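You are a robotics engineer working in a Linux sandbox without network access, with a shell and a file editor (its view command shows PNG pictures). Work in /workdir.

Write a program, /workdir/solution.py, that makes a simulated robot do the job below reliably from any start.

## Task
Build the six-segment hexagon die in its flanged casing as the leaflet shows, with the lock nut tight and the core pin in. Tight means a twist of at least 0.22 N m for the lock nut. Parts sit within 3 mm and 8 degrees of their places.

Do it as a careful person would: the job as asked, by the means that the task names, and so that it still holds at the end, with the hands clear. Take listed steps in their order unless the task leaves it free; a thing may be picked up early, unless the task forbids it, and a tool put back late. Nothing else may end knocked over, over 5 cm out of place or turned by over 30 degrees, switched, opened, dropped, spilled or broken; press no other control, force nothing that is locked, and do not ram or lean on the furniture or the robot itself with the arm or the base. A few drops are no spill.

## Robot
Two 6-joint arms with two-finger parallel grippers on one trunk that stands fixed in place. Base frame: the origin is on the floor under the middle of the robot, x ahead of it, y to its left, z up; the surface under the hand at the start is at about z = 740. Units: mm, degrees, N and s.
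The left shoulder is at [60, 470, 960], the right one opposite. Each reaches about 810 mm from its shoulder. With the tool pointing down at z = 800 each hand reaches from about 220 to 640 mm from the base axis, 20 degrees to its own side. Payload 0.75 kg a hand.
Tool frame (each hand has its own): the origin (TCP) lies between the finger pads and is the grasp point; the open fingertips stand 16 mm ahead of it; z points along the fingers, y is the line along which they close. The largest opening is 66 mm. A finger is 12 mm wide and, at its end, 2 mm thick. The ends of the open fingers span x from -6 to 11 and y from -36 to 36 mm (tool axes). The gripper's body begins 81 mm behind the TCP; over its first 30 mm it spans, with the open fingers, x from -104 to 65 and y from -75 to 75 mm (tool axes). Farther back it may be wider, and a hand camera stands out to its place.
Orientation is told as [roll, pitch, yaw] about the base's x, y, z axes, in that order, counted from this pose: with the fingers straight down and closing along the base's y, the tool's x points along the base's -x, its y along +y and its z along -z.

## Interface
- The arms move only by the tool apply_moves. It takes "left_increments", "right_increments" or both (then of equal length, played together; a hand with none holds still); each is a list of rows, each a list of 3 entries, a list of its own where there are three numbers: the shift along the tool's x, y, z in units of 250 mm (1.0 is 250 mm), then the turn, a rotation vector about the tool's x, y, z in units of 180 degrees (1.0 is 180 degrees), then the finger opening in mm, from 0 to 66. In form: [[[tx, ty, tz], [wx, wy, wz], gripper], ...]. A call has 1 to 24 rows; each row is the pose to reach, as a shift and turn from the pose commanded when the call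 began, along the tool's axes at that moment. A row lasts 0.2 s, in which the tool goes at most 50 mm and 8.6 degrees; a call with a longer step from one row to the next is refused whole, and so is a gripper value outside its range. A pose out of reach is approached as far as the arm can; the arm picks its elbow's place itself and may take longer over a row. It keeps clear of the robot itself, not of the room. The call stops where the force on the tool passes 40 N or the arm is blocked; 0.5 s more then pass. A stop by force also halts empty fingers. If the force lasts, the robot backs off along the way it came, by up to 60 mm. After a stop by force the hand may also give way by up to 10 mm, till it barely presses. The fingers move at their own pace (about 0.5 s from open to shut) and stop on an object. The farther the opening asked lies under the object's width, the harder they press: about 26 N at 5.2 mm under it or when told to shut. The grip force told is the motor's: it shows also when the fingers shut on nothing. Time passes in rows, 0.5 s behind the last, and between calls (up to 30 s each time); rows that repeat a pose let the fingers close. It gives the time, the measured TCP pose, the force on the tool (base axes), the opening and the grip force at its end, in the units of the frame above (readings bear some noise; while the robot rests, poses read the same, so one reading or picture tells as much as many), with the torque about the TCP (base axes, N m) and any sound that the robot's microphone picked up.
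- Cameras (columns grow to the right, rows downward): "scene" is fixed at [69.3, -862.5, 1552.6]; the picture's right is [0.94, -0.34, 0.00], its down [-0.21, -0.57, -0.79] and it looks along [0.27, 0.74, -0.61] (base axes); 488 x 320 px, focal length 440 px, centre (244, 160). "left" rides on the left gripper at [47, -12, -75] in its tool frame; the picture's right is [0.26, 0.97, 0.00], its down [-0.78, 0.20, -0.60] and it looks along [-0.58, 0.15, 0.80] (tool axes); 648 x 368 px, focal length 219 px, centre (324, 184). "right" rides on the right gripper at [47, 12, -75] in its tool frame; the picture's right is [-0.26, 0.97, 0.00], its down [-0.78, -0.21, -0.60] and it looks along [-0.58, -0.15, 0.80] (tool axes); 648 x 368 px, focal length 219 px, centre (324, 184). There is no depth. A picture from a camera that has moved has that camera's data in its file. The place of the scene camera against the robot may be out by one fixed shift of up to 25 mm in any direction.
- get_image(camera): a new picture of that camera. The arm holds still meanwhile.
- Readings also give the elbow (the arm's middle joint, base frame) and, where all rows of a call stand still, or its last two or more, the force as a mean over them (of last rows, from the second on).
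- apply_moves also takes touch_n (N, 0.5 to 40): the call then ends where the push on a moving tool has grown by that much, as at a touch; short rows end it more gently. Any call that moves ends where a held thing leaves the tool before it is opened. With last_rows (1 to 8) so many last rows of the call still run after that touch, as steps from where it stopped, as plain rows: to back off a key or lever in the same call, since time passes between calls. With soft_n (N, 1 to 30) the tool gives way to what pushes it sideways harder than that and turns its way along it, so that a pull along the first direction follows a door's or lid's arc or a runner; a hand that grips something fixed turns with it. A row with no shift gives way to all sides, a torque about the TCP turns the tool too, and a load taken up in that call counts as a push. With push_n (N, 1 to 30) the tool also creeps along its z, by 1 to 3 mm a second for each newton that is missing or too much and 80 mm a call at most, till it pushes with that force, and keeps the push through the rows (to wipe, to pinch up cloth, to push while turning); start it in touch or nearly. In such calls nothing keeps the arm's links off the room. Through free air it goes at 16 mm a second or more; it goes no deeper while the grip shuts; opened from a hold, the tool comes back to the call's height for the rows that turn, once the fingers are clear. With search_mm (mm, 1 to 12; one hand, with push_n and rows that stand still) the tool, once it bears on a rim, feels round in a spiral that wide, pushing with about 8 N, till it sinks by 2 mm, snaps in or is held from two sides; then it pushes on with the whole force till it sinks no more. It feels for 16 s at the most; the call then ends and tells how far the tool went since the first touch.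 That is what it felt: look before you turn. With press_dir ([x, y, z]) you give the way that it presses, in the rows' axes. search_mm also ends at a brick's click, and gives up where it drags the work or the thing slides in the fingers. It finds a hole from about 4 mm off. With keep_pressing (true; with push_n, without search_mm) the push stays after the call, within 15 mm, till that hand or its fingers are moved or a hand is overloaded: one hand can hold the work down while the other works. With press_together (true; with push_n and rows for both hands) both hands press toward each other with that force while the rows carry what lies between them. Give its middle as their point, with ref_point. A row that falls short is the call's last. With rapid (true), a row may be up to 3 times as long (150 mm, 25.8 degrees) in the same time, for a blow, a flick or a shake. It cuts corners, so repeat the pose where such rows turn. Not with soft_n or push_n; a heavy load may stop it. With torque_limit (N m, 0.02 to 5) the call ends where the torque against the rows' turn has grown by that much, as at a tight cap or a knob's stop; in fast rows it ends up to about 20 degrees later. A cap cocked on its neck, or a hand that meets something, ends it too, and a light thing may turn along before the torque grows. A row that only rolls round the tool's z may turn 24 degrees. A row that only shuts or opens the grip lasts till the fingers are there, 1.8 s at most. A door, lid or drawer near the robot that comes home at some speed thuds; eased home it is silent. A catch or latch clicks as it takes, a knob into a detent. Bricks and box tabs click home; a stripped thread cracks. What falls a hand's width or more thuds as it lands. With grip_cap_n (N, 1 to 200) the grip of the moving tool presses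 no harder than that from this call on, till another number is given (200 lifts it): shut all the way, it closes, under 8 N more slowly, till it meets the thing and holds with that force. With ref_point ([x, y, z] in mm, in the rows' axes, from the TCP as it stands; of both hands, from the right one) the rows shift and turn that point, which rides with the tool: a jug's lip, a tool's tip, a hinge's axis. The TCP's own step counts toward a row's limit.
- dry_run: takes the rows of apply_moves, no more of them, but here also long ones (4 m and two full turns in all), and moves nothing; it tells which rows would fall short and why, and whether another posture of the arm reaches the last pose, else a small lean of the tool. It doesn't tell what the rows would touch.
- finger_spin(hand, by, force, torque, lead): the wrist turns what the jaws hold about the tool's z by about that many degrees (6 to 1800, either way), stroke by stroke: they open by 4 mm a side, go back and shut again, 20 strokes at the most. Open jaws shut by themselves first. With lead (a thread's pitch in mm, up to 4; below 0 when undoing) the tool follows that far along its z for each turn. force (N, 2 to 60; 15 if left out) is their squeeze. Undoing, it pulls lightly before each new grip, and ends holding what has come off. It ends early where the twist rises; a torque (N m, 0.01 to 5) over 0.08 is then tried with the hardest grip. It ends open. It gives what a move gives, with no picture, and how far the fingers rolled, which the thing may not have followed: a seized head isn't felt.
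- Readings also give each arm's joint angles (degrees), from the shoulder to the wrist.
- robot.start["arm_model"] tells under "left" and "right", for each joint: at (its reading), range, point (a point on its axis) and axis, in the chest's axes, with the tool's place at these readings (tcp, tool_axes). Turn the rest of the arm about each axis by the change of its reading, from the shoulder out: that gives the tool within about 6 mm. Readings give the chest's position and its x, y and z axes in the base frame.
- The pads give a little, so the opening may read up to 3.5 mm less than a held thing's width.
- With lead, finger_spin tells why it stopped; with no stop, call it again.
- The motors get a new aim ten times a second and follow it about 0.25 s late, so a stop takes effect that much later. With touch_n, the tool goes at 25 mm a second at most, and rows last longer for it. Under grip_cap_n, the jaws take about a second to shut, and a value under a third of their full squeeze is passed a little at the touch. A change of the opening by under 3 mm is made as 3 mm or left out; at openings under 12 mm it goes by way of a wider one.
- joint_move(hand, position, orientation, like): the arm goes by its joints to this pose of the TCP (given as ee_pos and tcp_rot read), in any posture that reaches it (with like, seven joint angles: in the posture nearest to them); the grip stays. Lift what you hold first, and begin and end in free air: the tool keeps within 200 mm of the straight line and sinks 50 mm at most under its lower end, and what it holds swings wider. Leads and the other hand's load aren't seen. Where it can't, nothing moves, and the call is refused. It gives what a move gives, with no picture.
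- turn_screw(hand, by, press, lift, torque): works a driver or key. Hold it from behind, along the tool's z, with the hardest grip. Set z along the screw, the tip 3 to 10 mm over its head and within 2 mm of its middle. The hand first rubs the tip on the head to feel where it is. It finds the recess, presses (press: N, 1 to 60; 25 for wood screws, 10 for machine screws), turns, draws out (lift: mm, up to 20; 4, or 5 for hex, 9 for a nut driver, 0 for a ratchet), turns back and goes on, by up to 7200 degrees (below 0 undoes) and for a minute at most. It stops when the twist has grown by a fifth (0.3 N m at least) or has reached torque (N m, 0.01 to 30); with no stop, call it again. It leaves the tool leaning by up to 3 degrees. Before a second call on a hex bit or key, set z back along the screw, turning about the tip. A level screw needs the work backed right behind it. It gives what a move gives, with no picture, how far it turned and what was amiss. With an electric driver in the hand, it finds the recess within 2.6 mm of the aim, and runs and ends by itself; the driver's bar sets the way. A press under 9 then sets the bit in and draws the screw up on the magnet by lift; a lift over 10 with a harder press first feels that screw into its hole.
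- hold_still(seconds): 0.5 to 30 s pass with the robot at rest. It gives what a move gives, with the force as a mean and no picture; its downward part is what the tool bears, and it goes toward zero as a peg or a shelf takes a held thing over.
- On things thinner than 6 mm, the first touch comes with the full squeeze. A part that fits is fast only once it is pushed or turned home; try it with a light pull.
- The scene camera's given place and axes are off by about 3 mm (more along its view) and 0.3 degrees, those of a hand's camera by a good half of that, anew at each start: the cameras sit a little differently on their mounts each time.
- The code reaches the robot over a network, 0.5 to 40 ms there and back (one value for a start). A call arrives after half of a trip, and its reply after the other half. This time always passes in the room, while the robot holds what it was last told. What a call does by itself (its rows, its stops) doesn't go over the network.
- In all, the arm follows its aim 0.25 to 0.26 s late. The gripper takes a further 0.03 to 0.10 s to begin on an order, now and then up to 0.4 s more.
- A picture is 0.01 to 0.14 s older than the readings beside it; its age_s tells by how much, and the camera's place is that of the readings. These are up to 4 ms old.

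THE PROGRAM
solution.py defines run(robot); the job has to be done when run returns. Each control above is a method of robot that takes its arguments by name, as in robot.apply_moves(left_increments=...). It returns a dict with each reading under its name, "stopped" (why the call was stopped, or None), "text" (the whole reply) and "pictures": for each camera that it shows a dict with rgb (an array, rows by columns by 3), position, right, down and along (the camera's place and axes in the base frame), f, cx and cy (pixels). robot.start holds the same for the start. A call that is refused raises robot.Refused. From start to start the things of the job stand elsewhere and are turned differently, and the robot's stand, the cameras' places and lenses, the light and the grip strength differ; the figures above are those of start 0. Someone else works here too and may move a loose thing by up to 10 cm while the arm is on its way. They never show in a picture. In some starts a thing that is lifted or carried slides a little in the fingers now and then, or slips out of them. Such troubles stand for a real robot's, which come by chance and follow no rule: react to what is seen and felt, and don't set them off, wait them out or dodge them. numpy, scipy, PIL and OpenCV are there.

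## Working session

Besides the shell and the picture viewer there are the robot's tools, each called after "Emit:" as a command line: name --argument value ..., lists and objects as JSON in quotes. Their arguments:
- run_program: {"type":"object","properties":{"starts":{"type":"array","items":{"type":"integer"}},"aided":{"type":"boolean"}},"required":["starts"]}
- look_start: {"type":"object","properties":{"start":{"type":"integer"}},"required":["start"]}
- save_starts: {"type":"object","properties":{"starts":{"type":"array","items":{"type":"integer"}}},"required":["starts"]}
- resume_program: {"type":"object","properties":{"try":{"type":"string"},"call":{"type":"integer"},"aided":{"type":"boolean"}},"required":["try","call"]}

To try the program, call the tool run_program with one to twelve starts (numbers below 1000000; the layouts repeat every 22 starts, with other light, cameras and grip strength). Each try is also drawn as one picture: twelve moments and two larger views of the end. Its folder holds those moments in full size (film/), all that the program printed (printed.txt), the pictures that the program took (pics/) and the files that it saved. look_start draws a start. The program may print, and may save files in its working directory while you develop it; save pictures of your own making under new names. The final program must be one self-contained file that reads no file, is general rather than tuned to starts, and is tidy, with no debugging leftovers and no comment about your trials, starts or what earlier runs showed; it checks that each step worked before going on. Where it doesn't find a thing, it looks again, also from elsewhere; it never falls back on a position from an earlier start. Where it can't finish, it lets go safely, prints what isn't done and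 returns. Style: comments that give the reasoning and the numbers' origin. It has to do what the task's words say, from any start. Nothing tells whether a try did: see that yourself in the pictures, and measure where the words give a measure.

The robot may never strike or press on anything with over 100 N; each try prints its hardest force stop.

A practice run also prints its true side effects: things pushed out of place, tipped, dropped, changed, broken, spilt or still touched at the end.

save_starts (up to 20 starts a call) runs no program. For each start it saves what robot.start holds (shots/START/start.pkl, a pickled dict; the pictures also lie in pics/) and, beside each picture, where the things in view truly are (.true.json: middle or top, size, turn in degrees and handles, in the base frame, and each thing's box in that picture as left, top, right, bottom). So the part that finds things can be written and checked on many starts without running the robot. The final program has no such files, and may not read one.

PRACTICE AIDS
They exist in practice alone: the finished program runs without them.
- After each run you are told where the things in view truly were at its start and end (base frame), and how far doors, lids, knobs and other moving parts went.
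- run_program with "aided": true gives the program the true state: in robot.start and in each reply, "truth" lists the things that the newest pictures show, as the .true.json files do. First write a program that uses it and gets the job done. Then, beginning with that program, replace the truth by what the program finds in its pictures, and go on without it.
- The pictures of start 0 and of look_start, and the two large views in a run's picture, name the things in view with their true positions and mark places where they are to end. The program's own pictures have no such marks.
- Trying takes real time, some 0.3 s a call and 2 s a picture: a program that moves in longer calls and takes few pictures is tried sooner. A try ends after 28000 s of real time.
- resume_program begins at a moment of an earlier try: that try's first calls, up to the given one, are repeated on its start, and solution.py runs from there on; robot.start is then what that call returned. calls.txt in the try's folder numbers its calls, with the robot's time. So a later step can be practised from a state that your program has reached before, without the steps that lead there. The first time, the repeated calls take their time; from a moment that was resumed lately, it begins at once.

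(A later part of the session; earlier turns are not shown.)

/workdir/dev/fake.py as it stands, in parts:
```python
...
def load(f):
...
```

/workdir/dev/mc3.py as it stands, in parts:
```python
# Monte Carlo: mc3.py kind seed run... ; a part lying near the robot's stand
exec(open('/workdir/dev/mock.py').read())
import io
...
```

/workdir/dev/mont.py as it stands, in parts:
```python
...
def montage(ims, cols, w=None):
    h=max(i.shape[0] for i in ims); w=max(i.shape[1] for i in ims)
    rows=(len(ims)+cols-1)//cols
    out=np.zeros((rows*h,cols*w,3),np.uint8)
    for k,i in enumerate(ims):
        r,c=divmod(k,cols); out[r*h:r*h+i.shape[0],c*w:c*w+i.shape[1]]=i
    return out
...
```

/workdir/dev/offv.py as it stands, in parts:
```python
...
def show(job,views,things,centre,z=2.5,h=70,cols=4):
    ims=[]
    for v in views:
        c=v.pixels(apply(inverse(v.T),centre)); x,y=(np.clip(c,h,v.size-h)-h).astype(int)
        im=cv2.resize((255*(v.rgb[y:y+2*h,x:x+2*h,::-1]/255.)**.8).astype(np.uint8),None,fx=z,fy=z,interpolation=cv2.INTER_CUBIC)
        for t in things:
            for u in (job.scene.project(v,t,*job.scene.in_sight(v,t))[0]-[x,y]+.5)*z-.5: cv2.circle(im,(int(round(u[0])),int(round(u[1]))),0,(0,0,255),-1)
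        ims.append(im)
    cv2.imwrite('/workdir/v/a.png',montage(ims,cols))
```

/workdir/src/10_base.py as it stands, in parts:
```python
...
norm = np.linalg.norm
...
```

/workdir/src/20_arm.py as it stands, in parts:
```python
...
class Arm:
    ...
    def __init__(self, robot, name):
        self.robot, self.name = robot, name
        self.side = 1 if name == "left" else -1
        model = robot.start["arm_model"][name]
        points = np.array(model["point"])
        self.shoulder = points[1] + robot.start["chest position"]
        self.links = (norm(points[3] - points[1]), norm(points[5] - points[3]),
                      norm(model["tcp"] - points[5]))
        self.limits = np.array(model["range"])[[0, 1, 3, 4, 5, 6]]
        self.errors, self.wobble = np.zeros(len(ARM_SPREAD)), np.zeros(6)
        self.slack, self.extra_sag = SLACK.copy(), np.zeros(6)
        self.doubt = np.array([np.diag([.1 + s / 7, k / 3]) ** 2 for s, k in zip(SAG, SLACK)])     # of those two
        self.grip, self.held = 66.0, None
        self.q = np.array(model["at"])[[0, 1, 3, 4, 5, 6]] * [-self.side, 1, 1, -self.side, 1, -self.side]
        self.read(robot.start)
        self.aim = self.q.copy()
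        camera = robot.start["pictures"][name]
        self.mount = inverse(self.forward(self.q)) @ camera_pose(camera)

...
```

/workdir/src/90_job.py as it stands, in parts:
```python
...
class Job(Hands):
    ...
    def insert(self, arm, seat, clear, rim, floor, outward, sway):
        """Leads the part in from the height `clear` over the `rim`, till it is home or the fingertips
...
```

Emit:
run_program --starts '[140,141,142,143,144,145,146,147,148,149,150]'

```text
start 140: the program ran to its end; ended at 869 s after 509 calls; force stops 0; side effects: none; picture: runs/039_start140/film.png
truly, at the start (base frame, mm): flanged casing middle [513.0, 59.0, 757.0], turned 161.0 degrees; hex ejector middle [332.0, -240.0, 759.0], turned 27.0 degrees; carbide segment middle [306.0, 189.0, 754.0], turned -144.0 degrees; carbide segment middle [388.0, 233.0, 754.0], turned 166.0 degrees; carbide segment middle [338.0, 29.0, 754.0], turned -75.0 degrees; carbide segment middle [431.0, -33.0, 754.0], turned -102.0 degrees; carbide segment middle [421.0, 26.0, 754.0], turned -14.0 degrees; carbide segment middle [396.0, 146.0, 754.0], turned 38.0 degrees; clamp ring middle [566.0, 193.0, 748.0], turned 107.0 degrees; core pin middle [565.0, -152.0, 779.0], turned -114.0 degrees; lock nut middle [368.0, -129.0, 755.0], turned -177.0 degrees; blue piercing punch middle [510.0, 421.0, 779.0], turned -90.0 degrees; yellow hexagon punch middle [510.0, 465.0, 778.0], turned -90.0 degrees; punch stand middle [510.0, 465.0, 752.0], turned -90.0 degrees; keeper disc middle [390.0, 475.0, 748.0], turned -75.0 degrees; red upsetting punch middle [510.0, 509.0, 779.0], turned -90.0 degrees
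truly, at the end (base frame, mm): flanged casing middle [318.0, 10.0, 757.0], turned 147.0 degrees; hex ejector middle [318.0, 10.0, 767.0], turned 88.0 degrees; carbide segment middle [308.0, 17.0, 776.0], turned 148.0 degrees; carbide segment middle [307.0, 5.0, 776.0], turned -152.0 degrees; carbide segment middle [318.0, -2.0, 776.0], turned -92.0 degrees; carbide segment middle [329.0, 4.0, 776.0], turned -33.0 degrees; carbide segment middle [330.0, 17.0, 776.0], turned 27.0 degrees; carbide segment middle [319.0, 23.0, 776.0], turned 88.0 degrees; clamp ring middle [319.0, 11.0, 782.0], turned 28.0 degrees; core pin middle [318.0, 11.0, 781.0], turned -119.0 degrees; lock nut middle [318.0, 10.0, 781.0], turned 72.0 degrees; blue piercing punch middle [510.0, 421.0, 779.0], turned -90.0 degrees; punch stand middle [510.0, 465.0, 752.0], turned -90.0 degrees; pin block middle [572.0, -133.0, 753.0], turned -115.0 degrees; cassette base middle [415.0, 630.0, 769.0], turned -90.0 degrees
Trouble: the casing is not where it was
The die is built; the nut bore 0.33 N m.

start 141: the program ran to its end; ended at 950 s after 564 calls; force stops 0; side effects: none; picture: runs/039_start141/film.png
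truly, at the start (base frame, mm): flanged casing middle [323.0, 59.0, 757.0], turned 94.0 degrees; hex ejector middle [641.0, 28.0, 759.0], turned -46.0 degrees; carbide segment middle [558.0, 292.0, 754.0], turned 176.0 degrees; carbide segment middle [523.0, -160.0, 754.0], turned 18.0 degrees; carbide segment middle [430.0, -151.0, 754.0], turned 139.0 degrees; carbide segment middle [402.0, 196.0, 754.0], turned -176.0 degrees; carbide segment middle [415.0, -38.0, 754.0], turned 36.0 degrees; carbide segment middle [489.0, 124.0, 754.0], turned -101.0 degrees; clamp ring middle [364.0, -260.0, 748.0], turned 79.0 degrees; core pin middle [601.0, -202.0, 779.0], turned -106.0 degrees; lock nut middle [526.0, -29.0, 755.0], turned 43.0 degrees; blue piercing punch middle [560.0, 371.0, 779.0], turned -90.0 degrees; keeper disc middle [440.0, 425.0, 748.0], turned -75.0 degrees; thumb nut middle [335.0, 450.0, 748.0], turned -90.0 degrees
truly, at the end (base frame, mm): flanged casing middle [344.0, 14.0, 757.0], turned 75.0 degrees; hex ejector middle [344.0, 14.0, 767.0], turned -45.0 degrees; carbide segment middle [341.0, 2.0, 776.0], turned -106.0 degrees; carbide segment middle [353.0, 5.0, 776.0], turned -45.0 degrees; carbide segment middle [356.0, 17.0, 776.0], turned 15.0 degrees; carbide segment middle [335.0, 24.0, 776.0], turned 134.0 degrees; carbide segment middle [347.0, 27.0, 776.0], turned 74.0 degrees; carbide segment middle [332.0, 12.0, 776.0], turned -165.0 degrees; clamp ring middle [344.0, 14.0, 782.0], turned 135.0 degrees; core pin middle [344.0, 14.0, 781.0], turned -50.0 degrees; lock nut middle [344.0, 14.0, 781.0], turned 3.0 degrees; keeper disc middle [440.0, 425.0, 748.0], turned -75.0 degrees; cassette base middle [465.0, 580.0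, 769.0], turned -90.0 degrees; yellow hexagon punch middle [560.0, 415.0, 778.0], turned -90.0 degrees; red upsetting punch middle [560.0, 459.0, 779.0], turned -90.0 degrees; blue piercing punch middle [560.0, 371.0, 779.0], turned -90.0 degrees
Trouble: the left arm's move ended early (stopped in row 4 (left hand): the held thing left the tool; the commanded pose is now the measured one)
The die is built; the nut bore 0.33 N m.

start 142: the program ran to its end; ended at 933 s after 539 calls; force stops 0; side effects: none; picture: runs/039_start142/film.png
truly, at the start (base frame, mm): flanged casing middle [447.0, 75.0, 757.0], turned -90.0 degrees; hex ejector middle [587.0, 0.0, 759.0], turned 132.0 degrees; carbide segment middle [613.0, 305.0, 754.0], turned 47.0 degrees; carbide segment middle [296.0, 285.0, 754.0], turned -110.0 degrees; carbide segment middle [453.0, 304.0, 754.0], turned -131.0 degrees; carbide segment middle [552.0, -8.0, 754.0], turned 159.0 degrees; carbide segment middle [605.0, 128.0, 754.0], turned -114.0 degrees; carbide segment middle [551.0, 170.0, 754.0], turned 10.0 degrees; clamp ring middle [346.0, 106.0, 748.0], turned 77.0 degrees; core pin middle [646.0, -62.0, 779.0], turned -94.0 degrees; lock nut middle [443.0, -45.0, 755.0], turned -111.0 degrees; pin block middle [647.0, -41.0, 753.0], turned -94.0 degrees; blue piercing punch middle [560.0, 471.0, 779.0], turned -90.0 degrees; keeper disc middle [440.0, 525.0, 748.0], turned -75.0 degrees; thumb nut middle [335.0, 550.0, 748.0], turned -90.0 degrees; yellow hexagon punch middle [560.0, 515.0, 778.0], turned -90.0 degrees
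truly, at the end (base frame, mm): flanged casing middle [343.0, -8.0, 757.0], turned -107.0 degrees; hex ejector middle [344.0, -9.0, 767.0], turned -168.0 degrees; carbide segment middle [352.0, -18.0, 776.0], turned -47.0 degrees; carbide segment middle [340.0, -21.0, 776.0], turned -107.0 degrees; carbide segment middle [331.0, -11.0, 776.0], turned -167.0 degrees; carbide segment middle [335.0, 1.0, 776.0], turned 133.0 degrees; carbide segment middle [348.0, 4.0, 776.0], turned 72.0 degrees; carbide segment middle [356.0, -6.0, 776.0], turned 12.0 degrees; core pin middle [344.0, -9.0, 781.0], turned -34.0 degrees; lock nut middle [343.0, -8.0, 781.0], turned 154.0 degrees; thumb nut middle [335.0, 550.0, 748.0], turned -90.0 degrees; keeper disc middle [440.0, 525.0, 748.0], turned -75.0 degrees; blue piercing punch middle [560.0, 471.0, 779.0], turned -90.0 degrees; pin block middle [647.0, -42.0, 753.0], turned -94.0 degrees; yellow hexagon punch middle [560.0, 515.0, 778.0], turned -90.0 degrees; red upsetting punch middle [560.0, 559.0, 779.0], turned -90.0 degrees
Trouble: the nut is not where it was
The die is built; the nut bore 0.29 N m.

start 143: the program ran to its end; ended at 827 s after 487 calls; force stops 0; side effects: none; picture: runs/039_start143/film.png
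truly, at the start (base frame, mm): flanged casing middle [394.0, 50.0, 757.0], turned 128.0 degrees; hex ejector middle [297.0, 41.0, 759.0], turned -173.0 degrees; carbide segment middle [582.0, -94.0, 754.0], turned 146.0 degrees; carbide segment middle [352.0, 252.0, 754.0], turned -17.0 degrees; carbide segment middle [527.0, 181.0, 754.0], turned -130.0 degrees; carbide segment middle [386.0, -80.0, 754.0], turned -137.0 degrees; carbide segment middle [306.0, -3.0, 754.0], turned 80.0 degrees; carbide segment middle [338.0, -52.0, 754.0], turned -52.0 degrees; clamp ring middle [274.0, -151.0, 748.0], turned 30.0 degrees; core pin middle [519.0, -128.0, 779.0], turned -70.0 degrees; lock nut middle [420.0, -171.0, 755.0], turned 90.0 degrees; yellow hexagon punch middle [510.0, 415.0, 778.0], turned -90.0 degrees; keeper disc middle [390.0, 425.0, 748.0], turned -75.0 degrees; punch stand middle [510.0, 415.0, 752.0], turned -90.0 degrees; thumb nut middle [285.0, 450.0, 748.0], turned -90.0 degrees; pin block middle [512.0, -109.0, 753.0], turned -70.0 degrees
truly, at the end (base frame, mm): flanged casing middle [320.0, 15.0, 757.0], turned 108.0 degrees; hex ejector middle [320.0, 15.0, 767.0], turned -132.0 degrees; carbide segment middle [311.0, 6.0, 776.0], turned -132.0 degrees; carbide segment middle [333.0, 12.0, 776.0], turned -12.0 degrees; carbide segment middle [316.0, 27.0, 776.0], turned 108.0 degrees; carbide segment middle [308.0, 18.0, 776.0], turned 168.0 degrees; carbide segment middle [329.0, 24.0, 776.0], turned 48.0 degrees; carbide segment middle [324.0, 3.0, 776.0], turned -72.0 degrees; clamp ring middle [320.0, 15.0, 782.0], turned 108.0 degrees; core pin middle [320.0, 15.0, 781.0], turned 29.0 degrees; lock nut middle [320.0, 15.0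, 781.0], turned 53.0 degrees; thumb nut middle [285.0, 450.0, 748.0], turned -90.0 degrees; keeper disc middle [390.0, 425.0, 748.0], turned -75.0 degrees; pin block middle [510.0, -110.0, 753.0], turned -72.0 degrees; cassette base middle [415.0, 580.0, 769.0], turned -90.0 degrees; blue piercing punch middle [510.0, 371.0, 779.0], turned -90.0 degrees
The die is built; the nut bore 0.36 N m.

start 144: the program ran to its end; ended at 935 s after 564 calls; force stops 0; side effects: none; picture: runs/039_start144/film.png
truly, at the start (base frame, mm): flanged casing middle [476.0, 84.0, 757.0], turned 105.0 degrees; hex ejector middle [306.0, -341.0, 759.0], turned -75.0 degrees; carbide segment middle [608.0, -94.0, 754.0], turned 86.0 degrees; carbide segment middle [505.0, -30.0, 754.0], turned -38.0 degrees; carbide segment middle [296.0, 92.0, 754.0], turned -151.0 degrees; carbide segment middle [443.0, -147.0, 754.0], turned 29.0 degrees; carbide segment middle [580.0, -39.0, 754.0], turned -128.0 degrees; carbide segment middle [397.0, -9.0, 754.0], turned -178.0 degrees; clamp ring middle [422.0, -249.0, 748.0], turned 23.0 degrees; core pin middle [573.0, -321.0, 779.0], turned -79.0 degrees; lock nut middle [363.0, -108.0, 755.0], turned -126.0 degrees; blue piercing punch middle [560.0, 271.0, 779.0], turned -90.0 degrees; thumb nut middle [335.0, 350.0, 748.0], turned -90.0 degrees; keeper disc middle [440.0, 325.0, 748.0], turned -75.0 degrees; pin block middle [569.0, -300.0, 753.0], turned -79.0 degrees; yellow hexagon punch middle [560.0, 315.0, 778.0], turned -90.0 degrees
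truly, at the end (base frame, mm): flanged casing middle [341.0, 14.0, 757.0], turned 57.0 degrees; hex ejector middle [341.0, 14.0, 767.0], turned -63.0 degrees; carbide segment middle [353.0, 12.0, 776.0], turned -3.0 degrees; carbide segment middle [346.0, 2.0, 776.0], turned -63.0 degrees; carbide segment middle [335.0, 25.0, 776.0], turned 117.0 degrees; carbide segment middle [334.0, 3.0, 776.0], turned -123.0 degrees; carbide segment middle [348.0, 24.0, 776.0], turned 56.0 degrees; carbide segment middle [328.0, 15.0, 776.0], turned 177.0 degrees; core pin middle [341.0, 13.0, 781.0], turned 65.0 degrees; lock nut middle [341.0, 14.0, 781.0], turned 143.0 degrees; thumb nut middle [335.0, 350.0, 748.0], turned -90.0 degrees; cassette base middle [465.0, 480.0, 769.0], turned -90.0 degrees; keeper disc middle [440.0, 325.0, 748.0], turned -75.0 degrees; red upsetting punch middle [560.0, 359.0, 779.0], turned -90.0 degrees; blue piercing punch middle [560.0, 271.0, 779.0], turned -90.0 degrees; yellow hexagon punch middle [560.0, 315.0, 778.0], turned -90.0 degrees
The die is built; the nut bore 0.40 N m.

start 145: the program ran to its end; ended at 836 s after 491 calls; force stops 0; side effects: none; picture: runs/039_start145/film.png
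truly, at the start (base frame, mm): flanged casing middle [376.0, -107.0, 757.0], turned 31.0 degrees; hex ejector middle [343.0, 50.0, 759.0], turned -61.0 degrees; carbide segment middle [467.0, -48.0, 754.0], turned -179.0 degrees; carbide segment middle [317.0, -197.0, 754.0], turned 94.0 degrees; carbide segment middle [339.0, 133.0, 754.0], turned 113.0 degrees; carbide segment middle [422.0, 80.0, 754.0], turned 97.0 degrees; carbide segment middle [565.0, -209.0, 754.0], turned -16.0 degrees; carbide segment middle [266.0, 49.0, 754.0], turned 83.0 degrees; clamp ring middle [419.0, -296.0, 748.0], turned 64.0 degrees; core pin middle [497.0, -279.0, 779.0], turned -95.0 degrees; lock nut middle [570.0, -81.0, 755.0], turned 84.0 degrees; pin block middle [499.0, -258.0, 753.0], turned -95.0 degrees; keeper disc middle [390.0, 375.0, 748.0], turned -75.0 degrees; thumb nut middle [285.0, 400.0, 748.0], turned -90.0 degrees; punch stand middle [510.0, 365.0, 752.0], turned -90.0 degrees; leaflet middle [722.0, 3.0, 873.0], turned -88.0 degrees
truly, at the end (base frame, mm): flanged casing middle [322.0, 16.0, 757.0], turned 11.0 degrees; hex ejector middle [322.0, 16.0, 767.0], turned -109.0 degrees; carbide segment middle [310.0, 14.0, 776.0], turned -169.0 degrees; carbide segment middle [326.0, 28.0, 776.0], turned 71.0 degrees; carbide segment middle [318.0, 4.0, 776.0], turned -110.0 degrees; carbide segment middle [330.0, 7.0, 776.0], turned -49.0 degrees; carbide segment middle [334.0, 18.0, 776.0], turned 11.0 degrees; carbide segment middle [314.0, 26.0, 776.0], turned 131.0 degrees; clamp ring middle [322.0, 16.0, 782.0], turned 71.0 degrees; core pin middle [322.0, 16.0, 781.0], turned -105.0 degrees; lock nut middle [322.0, 16.0, 781.0], turned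 115.0 degrees; thumb nut middle [285.0, 400.0, 748.0], turned -90.0 degrees; keeper disc middle [390.0, 375.0, 748.0], turned -75.0 degrees; cassette base middle [415.0, 530.0, 769.0], turned -90.0 degrees; red upsetting punch middle [510.0, 409.0, 779.0], turned -90.0 degrees; yellow hexagon punch middle [510.0, 365.0, 778.0], turned -90.0 degrees
Trouble: the ring is not where it was
The die is built; the nut bore 0.35 N m.

start 146: the program ran to its end; ended at 922 s after 545 calls; force stops 0; side effects: none; picture: runs/039_start146/film.png
truly, at the start (base frame, mm): flanged casing middle [392.0, -17.0, 757.0], turned -106.0 degrees; hex ejector middle [579.0, 118.0, 759.0], turned -124.0 degrees; carbide segment middle [423.0, 141.0, 754.0], turned -93.0 degrees; carbide segment middle [382.0, 305.0, 754.0], turned -94.0 degrees; carbide segment middle [366.0, 173.0, 754.0], turned -121.0 degrees; carbide segment middle [511.0, 80.0, 754.0], turned -78.0 degrees; carbide segment middle [281.0, 131.0, 754.0], turned 161.0 degrees; carbide segment middle [569.0, 65.0, 754.0], turned 53.0 degrees; clamp ring middle [285.0, 55.0, 748.0], turned 61.0 degrees; core pin middle [593.0, -55.0, 779.0], turned -94.0 degrees; lock nut middle [418.0, -137.0, 755.0], turned 112.0 degrees; blue piercing punch middle [510.0, 421.0, 779.0], turned -90.0 degrees; yellow hexagon punch middle [510.0, 465.0, 778.0], turned -90.0 degrees; keeper disc middle [390.0, 475.0, 748.0], turned -75.0 degrees; pin block middle [594.0, -34.0, 753.0], turned -94.0 degrees; punch stand middle [510.0, 465.0, 752.0], turned -90.0 degrees
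truly, at the end (base frame, mm): flanged casing middle [291.0, -18.0, 757.0], turned -126.0 degrees; hex ejector middle [290.0, -18.0, 767.0], turned 174.0 degrees; carbide segment middle [285.0, -7.0, 776.0], turned 114.0 degrees; carbide segment middle [295.0, -30.0, 776.0], turned -66.0 degrees; carbide segment middle [283.0, -28.0, 776.0], turned -126.0 degrees; carbide segment middle [298.0, -8.0, 776.0], turned 54.0 degrees; carbide segment middle [278.0, -17.0, 776.0], turned 174.0 degrees; carbide segment middle [303.0, -20.0, 776.0], turned -6.0 degrees; clamp ring middle [290.0, -19.0, 782.0], turned 114.0 degrees; core pin middle [290.0, -19.0, 781.0], turned -49.0 degrees; lock nut middle [291.0, -18.0, 781.0], turned 33.0 degrees; thumb nut middle [285.0, 500.0, 748.0], turned -90.0 degrees; keeper disc middle [390.0, 475.0, 748.0], turned -75.0 degrees; blue piercing punch middle [510.0, 421.0, 779.0], turned -90.0 degrees; yellow hexagon punch middle [510.0, 465.0, 778.0], turned -90.0 degrees; red upsetting punch middle [510.0, 509.0, 779.0], turned -90.0 degrees
Trouble: the left arm's move ended early (stopped in row 6 (left hand): the held thing left the tool; the commanded pose is now the measured one)
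The die is built; the nut bore 0.35 N m.

start 147: the program ran to its end; ended at 860 s after 502 calls; force stops 0; side effects: none; picture: runs/039_start147/film.png
truly, at the start (base frame, mm): flanged casing middle [520.0, 161.0, 757.0], turned -122.0 degrees; hex ejector middle [396.0, -159.0, 759.0], turned 54.0 degrees; carbide segment middle [454.0, 68.0, 754.0], turned 73.0 degrees; carbide segment middle [424.0, 115.0, 754.0], turned -82.0 degrees; carbide segment middle [374.0, -20.0, 754.0], turned -29.0 degrees; carbide segment middle [406.0, 456.0, 754.0], turned 21.0 degrees; carbide segment middle [287.0, 189.0, 754.0], turned -142.0 degrees; carbide segment middle [338.0, 116.0, 754.0], turned -155.0 degrees; clamp ring middle [262.0, -52.0, 748.0], turned -33.0 degrees; core pin middle [526.0, -38.0, 779.0], turned -112.0 degrees; lock nut middle [354.0, -87.0, 755.0], turned -62.0 degrees; pin block middle [534.0, -19.0, 753.0], turned -112.0 degrees; blue piercing punch middle [510.0, 521.0, 779.0], turned -90.0 degrees; yellow hexagon punch middle [510.0, 565.0, 778.0], turned -90.0 degrees; punch stand middle [510.0, 565.0, 752.0], turned -90.0 degrees; leaflet middle [745.0, 128.0, 873.0], turned -83.0 degrees
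truly, at the end (base frame, mm): flanged casing middle [323.0, 15.0, 757.0], turned -137.0 degrees; hex ejector middle [323.0, 15.0, 767.0], turned 43.0 degrees; carbide segment middle [332.0, 24.0, 776.0], turned 43.0 degrees; carbide segment middle [311.0, 19.0, 776.0], turned 164.0 degrees; carbide segment middle [335.0, 12.0, 776.0], turned -17.0 degrees; carbide segment middle [320.0, 28.0, 776.0], turned 104.0 degrees; carbide segment middle [326.0, 3.0, 776.0], turned -77.0 degrees; carbide segment middle [314.0, 7.0, 776.0], turned -136.0 degrees; clamp ring middle [323.0, 15.0, 782.0], turned -135.0 degrees; core pin middle [323.0, 16.0, 781.0], turned -105.0 degrees; lock nut middle [323.0, 15.0, 781.0], turned -144.0 degrees; pin block middle [532.0, -20.0, 753.0], turned -113.0 degrees; keeper disc middle [390.0, 575.0, 748.0], turned -75.0 degrees; blue piercing punch middle [510.0, 521.0, 779.0], turned -90.0 degrees; yellow hexagon punch middle [510.0, 565.0, 778.0], turned -90.0 degrees; punch stand middle [510.0, 565.0, 752.0], turned -90.0 degrees
The die is built; the nut bore 0.36 N m.

start 148: the program ran to its end; ended at 841 s after 498 calls; force stops 0; side effects: none; picture: runs/039_start148/film.png
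truly, at the start (base frame, mm): flanged casing middle [429.0, 288.0, 757.0], turned 163.0 degrees; hex ejector middle [587.0, 121.0, 759.0], turned -18.0 degrees; carbide segment middle [381.0, -66.0, 754.0], turned 173.0 degrees; carbide segment middle [475.0, 87.0, 754.0], turned 135.0 degrees; carbide segment middle [560.0, 216.0, 754.0], turned 35.0 degrees; carbide segment middle [386.0, 177.0, 754.0], turned 69.0 degrees; carbide segment middle [637.0, 215.0, 754.0], turned 111.0 degrees; carbide segment middle [472.0, 127.0, 754.0], turned 39.0 degrees; clamp ring middle [361.0, -176.0, 748.0], turned -162.0 degrees; core pin middle [472.0, -86.0, 779.0], turned -109.0 degrees; lock nut middle [577.0, 25.0, 755.0], turned -75.0 degrees; pin block middle [479.0, -66.0, 753.0], turned -109.0 degrees; thumb nut middle [385.0, 500.0, 748.0], turned -90.0 degrees; blue piercing punch middle [610.0, 421.0, 779.0], turned -90.0 degrees; keeper disc middle [490.0, 475.0, 748.0], turned -75.0 degrees
truly, at the end (base frame, mm): flanged casing middle [433.0, 287.0, 757.0], turned 149.0 degrees; hex ejector middle [433.0, 287.0, 767.0], turned 28.0 degrees; carbide segment middle [423.0, 294.0, 776.0], turned 148.0 degrees; carbide segment middle [433.0, 274.0, 776.0], turned -91.0 degrees; carbide segment middle [444.0, 280.0, 776.0], turned -32.0 degrees; carbide segment middle [433.0, 300.0, 776.0], turned 88.0 degrees; carbide segment middle [422.0, 281.0, 776.0], turned -151.0 degrees; carbide segment middle [444.0, 293.0, 776.0], turned 29.0 degrees; core pin middle [433.0, 287.0, 781.0], turned -118.0 degrees; lock nut middle [433.0, 287.0, 781.0], turned -128.0 degrees; blue piercing punch middle [610.0, 421.0, 779.0], turned -90.0 degrees; keeper disc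 middle [490.0, 475.0, 748.0], turned -75.0 degrees; thumb nut middle [385.0, 500.0, 748.0], turned -90.0 degrees; yellow hexagon punch middle [610.0, 465.0, 778.0], turned -90.0 degrees; punch stand middle [610.0, 465.0, 752.0], turned -90.0 degrees; red upsetting punch middle [610.0, 509.0, 779.0], turned -90.0 degrees
The die is built; the nut bore 0.33 N m.

start 149: the program ran to its end; ended at 982 s after 565 calls; force stops 0; side effects: none; picture: runs/039_start149/film.png
truly, at the start (base frame, mm): flanged casing middle [571.0, 202.0, 757.0], turned -163.0 degrees; hex ejector middle [617.0, -125.0, 759.0], turned -71.0 degrees; carbide segment middle [420.0, 258.0, 754.0], turned 49.0 degrees; carbide segment middle [355.0, -75.0, 754.0], turned -32.0 degrees; carbide segment middle [460.0, 97.0, 754.0], turned 170.0 degrees; carbide segment middle [525.0, -111.0, 754.0], turned -82.0 degrees; carbide segment middle [355.0, 24.0, 754.0], turned -159.0 degrees; carbide segment middle [445.0, 325.0, 754.0], turned -153.0 degrees; clamp ring middle [366.0, 90.0, 748.0], turned -28.0 degrees; core pin middle [450.0, -104.0, 779.0], turned -54.0 degrees; lock nut middle [528.0, 52.0, 755.0], turned -114.0 degrees; pin block middle [438.0, -87.0, 753.0], turned -54.0 degrees; blue piercing punch middle [560.0, 471.0, 779.0], turned -90.0 degrees; keeper disc middle [440.0, 525.0, 748.0], turned -75.0 degrees; yellow hexagon punch middle [560.0, 515.0, 778.0], turned -90.0 degrees; thumb nut middle [335.0, 550.0, 748.0], turned -90.0 degrees
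truly, at the end (base frame, mm): flanged casing middle [544.0, 213.0, 757.0], turned 170.0 degrees; hex ejector middle [544.0, 213.0, 767.0], turned -70.0 degrees; carbide segment middle [557.0, 211.0, 776.0], turned -11.0 degrees; carbide segment middle [540.0, 225.0, 776.0], turned 110.0 degrees; carbide segment middle [552.0, 223.0, 776.0], turned 50.0 degrees; carbide segment middle [549.0, 201.0, 776.0], turned -70.0 degrees; core pin middle [545.0, 213.0, 781.0], turned 21.0 degrees; lock nut middle [544.0, 213.0, 781.0], turned -145.0 degrees; leaflet middle [761.0, 195.0, 873.0], turned -87.0 degrees; blue piercing punch middle [560.0, 471.0, 779.0], turned -90.0 degrees; yellow hexagon punch middle [560.0, 515.0, 778.0], turned -90.0 degrees; punch stand middle [560.0, 515.0, 752.0], turned -90.0 degrees; pin block middle [438.0, -86.0, 753.0], turned -54.0 degrees; red upsetting punch middle [560.0, 559.0, 779.0], turned -90.0 degrees; keeper disc middle [440.0, 525.0, 748.0], turned -75.0 degrees; thumb nut middle [335.0, 550.0, 748.0], turned -90.0 degrees
The die is built; the nut bore 0.33 N m.

start 150: the program ran to its end; ended at 866 s after 510 calls; force stops 0; side effects: none; picture: runs/039_start150/film.png
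truly, at the start (base frame, mm): flanged casing middle [382.0, 262.0, 757.0], turned 47.0 degrees; hex ejector middle [557.0, 120.0, 759.0], turned -24.0 degrees; carbide segment middle [443.0, 181.0, 754.0], turned -68.0 degrees; carbide segment middle [278.0, -24.0, 754.0], turned 65.0 degrees; carbide segment middle [333.0, -35.0, 754.0], turned 124.0 degrees; carbide segment middle [360.0, 100.0, 754.0], turned 107.0 degrees; carbide segment middle [326.0, 178.0, 754.0], turned -174.0 degrees; carbide segment middle [377.0, 57.0, 754.0], turned -98.0 degrees; clamp ring middle [562.0, 48.0, 748.0], turned -80.0 degrees; core pin middle [400.0, -155.0, 779.0], turned -78.0 degrees; lock nut middle [436.0, -6.0, 755.0], turned 176.0 degrees; pin block middle [395.0, -134.0, 753.0], turned -78.0 degrees; blue piercing punch middle [510.0, 421.0, 779.0], turned -90.0 degrees; keeper disc middle [390.0, 475.0, 748.0], turned -75.0 degrees; yellow hexagon punch middle [510.0, 465.0, 778.0], turned -90.0 degrees; thumb nut middle [285.0, 500.0, 748.0], turned -90.0 degrees
truly, at the end (base frame, mm): flanged casing middle [298.0, 6.0, 757.0], turned 32.0 degrees; hex ejector middle [298.0, 6.0, 767.0], turned -28.0 degrees; carbide segment middle [298.0, -6.0, 776.0], turned -88.0 degrees; carbide segment middle [297.0, 19.0, 776.0], turned 92.0 degrees; carbide segment middle [309.0, 1.0, 776.0], turned -28.0 degrees; carbide segment middle [308.0, 13.0, 776.0], turned 32.0 degrees; carbide segment middle [287.0, 0.0, 776.0], turned -147.0 degrees; carbide segment middle [286.0, 12.0, 776.0], turned 152.0 degrees; core pin middle [297.0, 6.0, 781.0], turned -63.0 degrees; lock nut middle [298.0, 6.0, 781.0], turned 137.0 degrees; pin block middle [395.0, -135.0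, 753.0], turned -79.0 degrees; keeper disc middle [390.0, 475.0, 748.0], turned -75.0 degrees; blue piercing punch middle [510.0, 421.0, 779.0], turned -90.0 degrees; yellow hexagon punch middle [510.0, 465.0, 778.0], turned -90.0 degrees; red upsetting punch middle [510.0, 509.0, 779.0], turned -90.0 degrees; punch stand middle [510.0, 465.0, 752.0], turned -90.0 degrees
Trouble: the left arm's move ended early (stopped in row 7 (left hand): the held thing left the tool; the commanded pose is now the measured one)
The die is built; the nut bore 0.37 N m.
```

```bash
cd /workdir && cat > dev/ends.py <<'E'
# ends.py run start... : the hand pictures just after the ring went in, and the last one
import sys,glob,os,cv2,json,numpy as np
sys.path.insert(0,'/workdir/dev'); from mont import montage
ims=[]
for s in sys.argv[2:]:
    d='/workdir/runs/%s_start%s/pics/'%(sys.argv[1],s)
    fs=sorted([f for f in os.listdir(d) if f.endswith('png')],key=lambda f:int(f.split('_')[0]))
    for f in [fs[k] for k in (-1,)]:
        im=cv2.imread(d+f)[90:330,200:460]; im=cv2.resize((255*(im/255.)**.8).astype(np.uint8),None,fx=1.6,fy=1.6,interpolation=cv2.INTER_CUBIC)
        cv2.putText(im,s,(5,22),0,.8,(0,0,255),2); ims.append(im)
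cv2.imwrite('/workdir/v/a.png',montage(ims,3))
E
python3 dev/ends.py 039 142 144 148 149 150 143; ls runs/039_start149/pics | wc -l
```

```text
208
```

View /workdir/v/a.png

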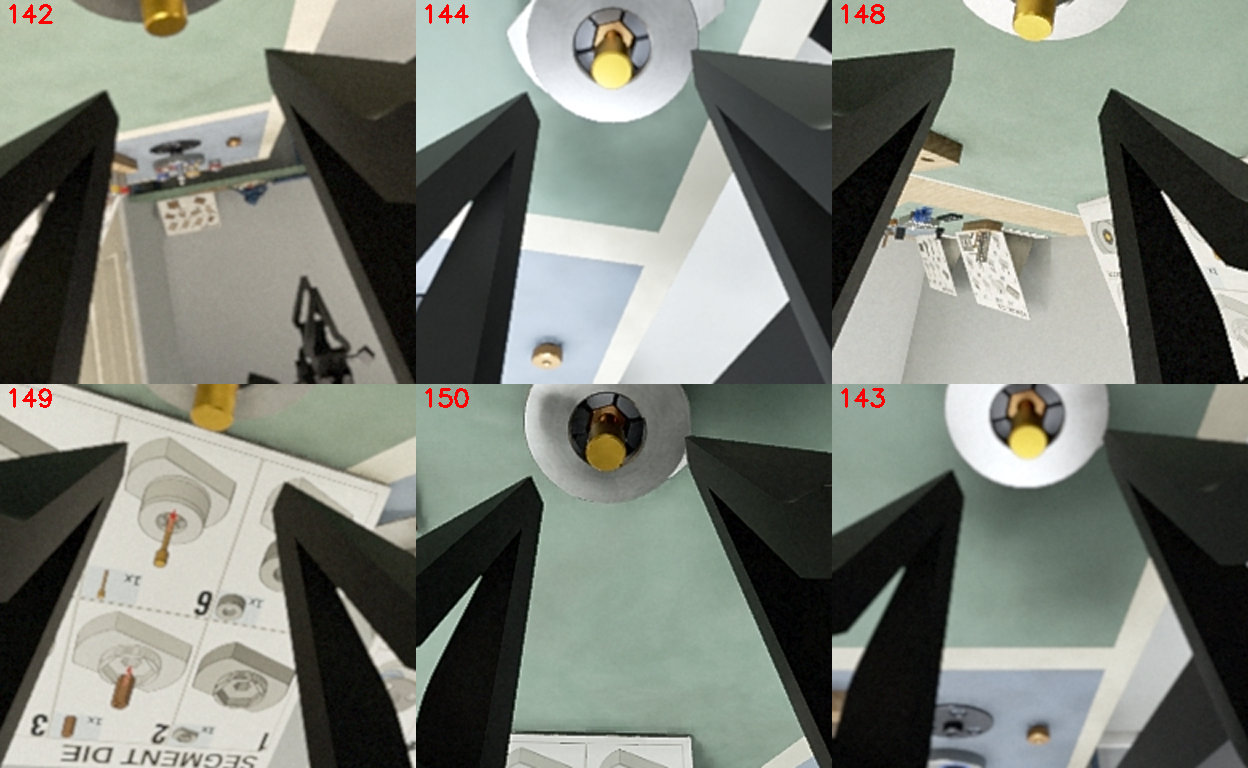

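View /workdir/runs/039_start149/film.png

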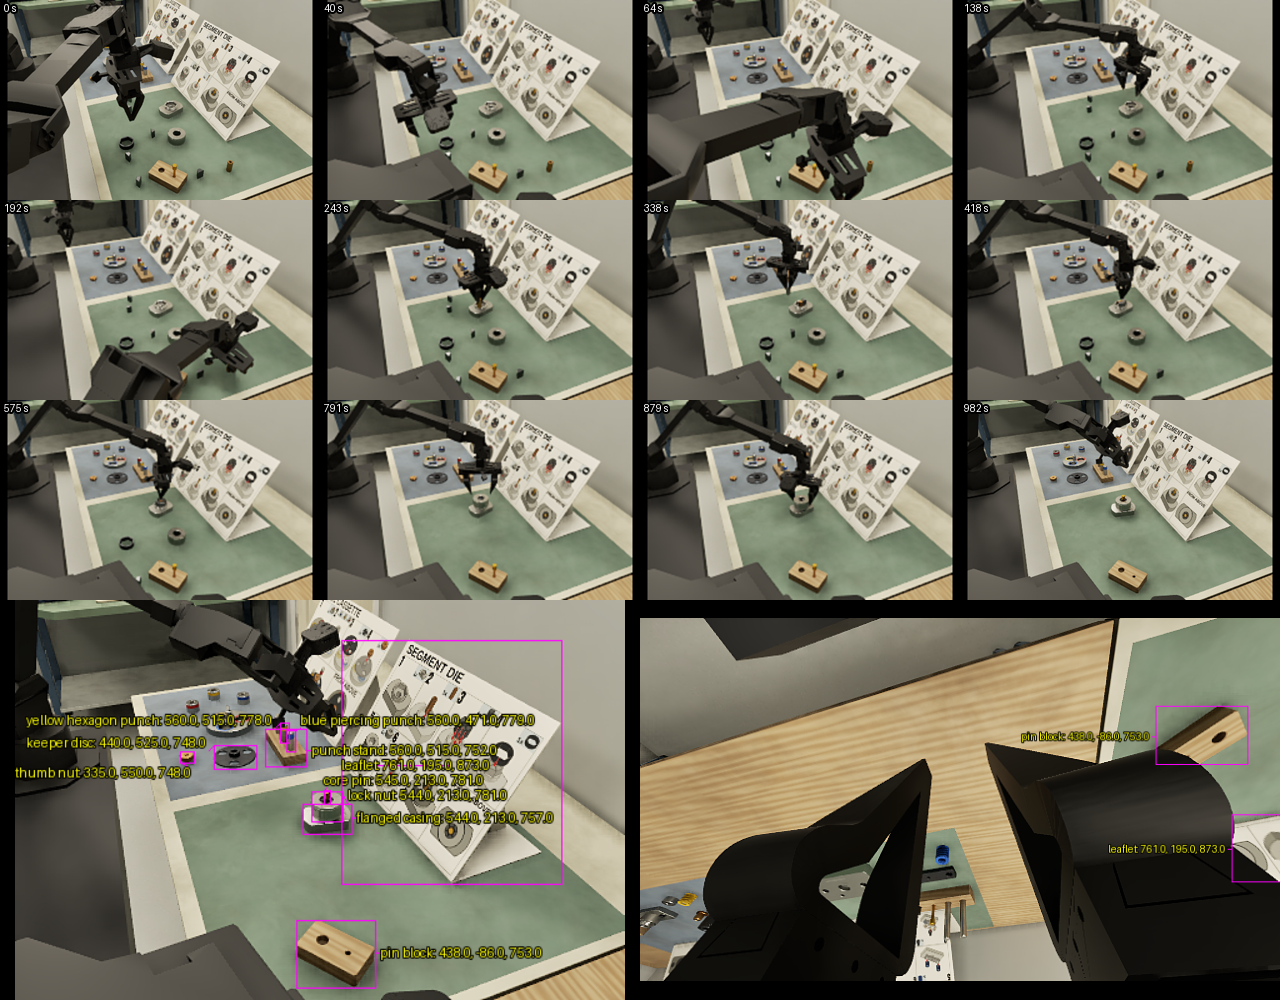

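```bash
cd /workdir && ls runs/039_start149/pics | tail -6; cat > dev/ends.py <<'E'
# ends.py run start... : hand pictures of the casing before the nut went on
import sys,glob,os,cv2,json,re,numpy as np
sys.path.insert(0,'/workdir/dev'); from mont import montage
ims=[]
for a in sys.argv[2:]:
    s,x,y=a.split(','); c=np.array([float(x),float(y),785.])
    d='/workdir/runs/%s_start%s/pics/'%(sys.argv[1],s)
    fs=sorted([f for f in os.listdir(d) if f.endswith('png')],key=lambda f:int(f.split('_')[0]))
    near=[]
    for f in fs[-45:]:
        j=json.load(open(d+f[:-3]+'json')); v=c-j['position']
        near.append((f,j,v))
    # runs of pictures close to the casing; the ring's check is the last before the hand leaves for the nut
    close=[np.linalg.norm(v[:2])<85 and abs(v[2])<170 for f,j,v in near]
    ends=[i for i in range(len(close)) if close[i] and (i+1==len(close) or not close[i+1])]
    for i in ends[-4:]:
        f,j,v=near[i]; p=np.array([v@j['right'],v@j['down']])/(v@j['along'])*j['f']+[j['cx'],j['cy']]
        x0,y0=np.clip(p-80,0,[648-160,368-160]).astype(int)
        im=cv2.imread(d+f)[y0:y0+160,x0:x0+160]; im=cv2.resize((255*(im/255.)**.7).astype(np.uint8),None,fx=1.5,fy=1.5,interpolation=cv2.INTER_CUBIC)
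        cv2.putText(im,s+' '+f[:3],(5,18),0,.6,(0,0,255),2); ims.append(im)
cv2.imwrite('/workdir/v/a.png',montage(ims,4))
E
python3 dev/ends.py 039 142,343,-8 144,341,14 148,433,287 149,544,213 150,298,6
```

```text
603_left.json
603_left.png
605_left.json
605_left.png
615_left.json
615_left.png
```

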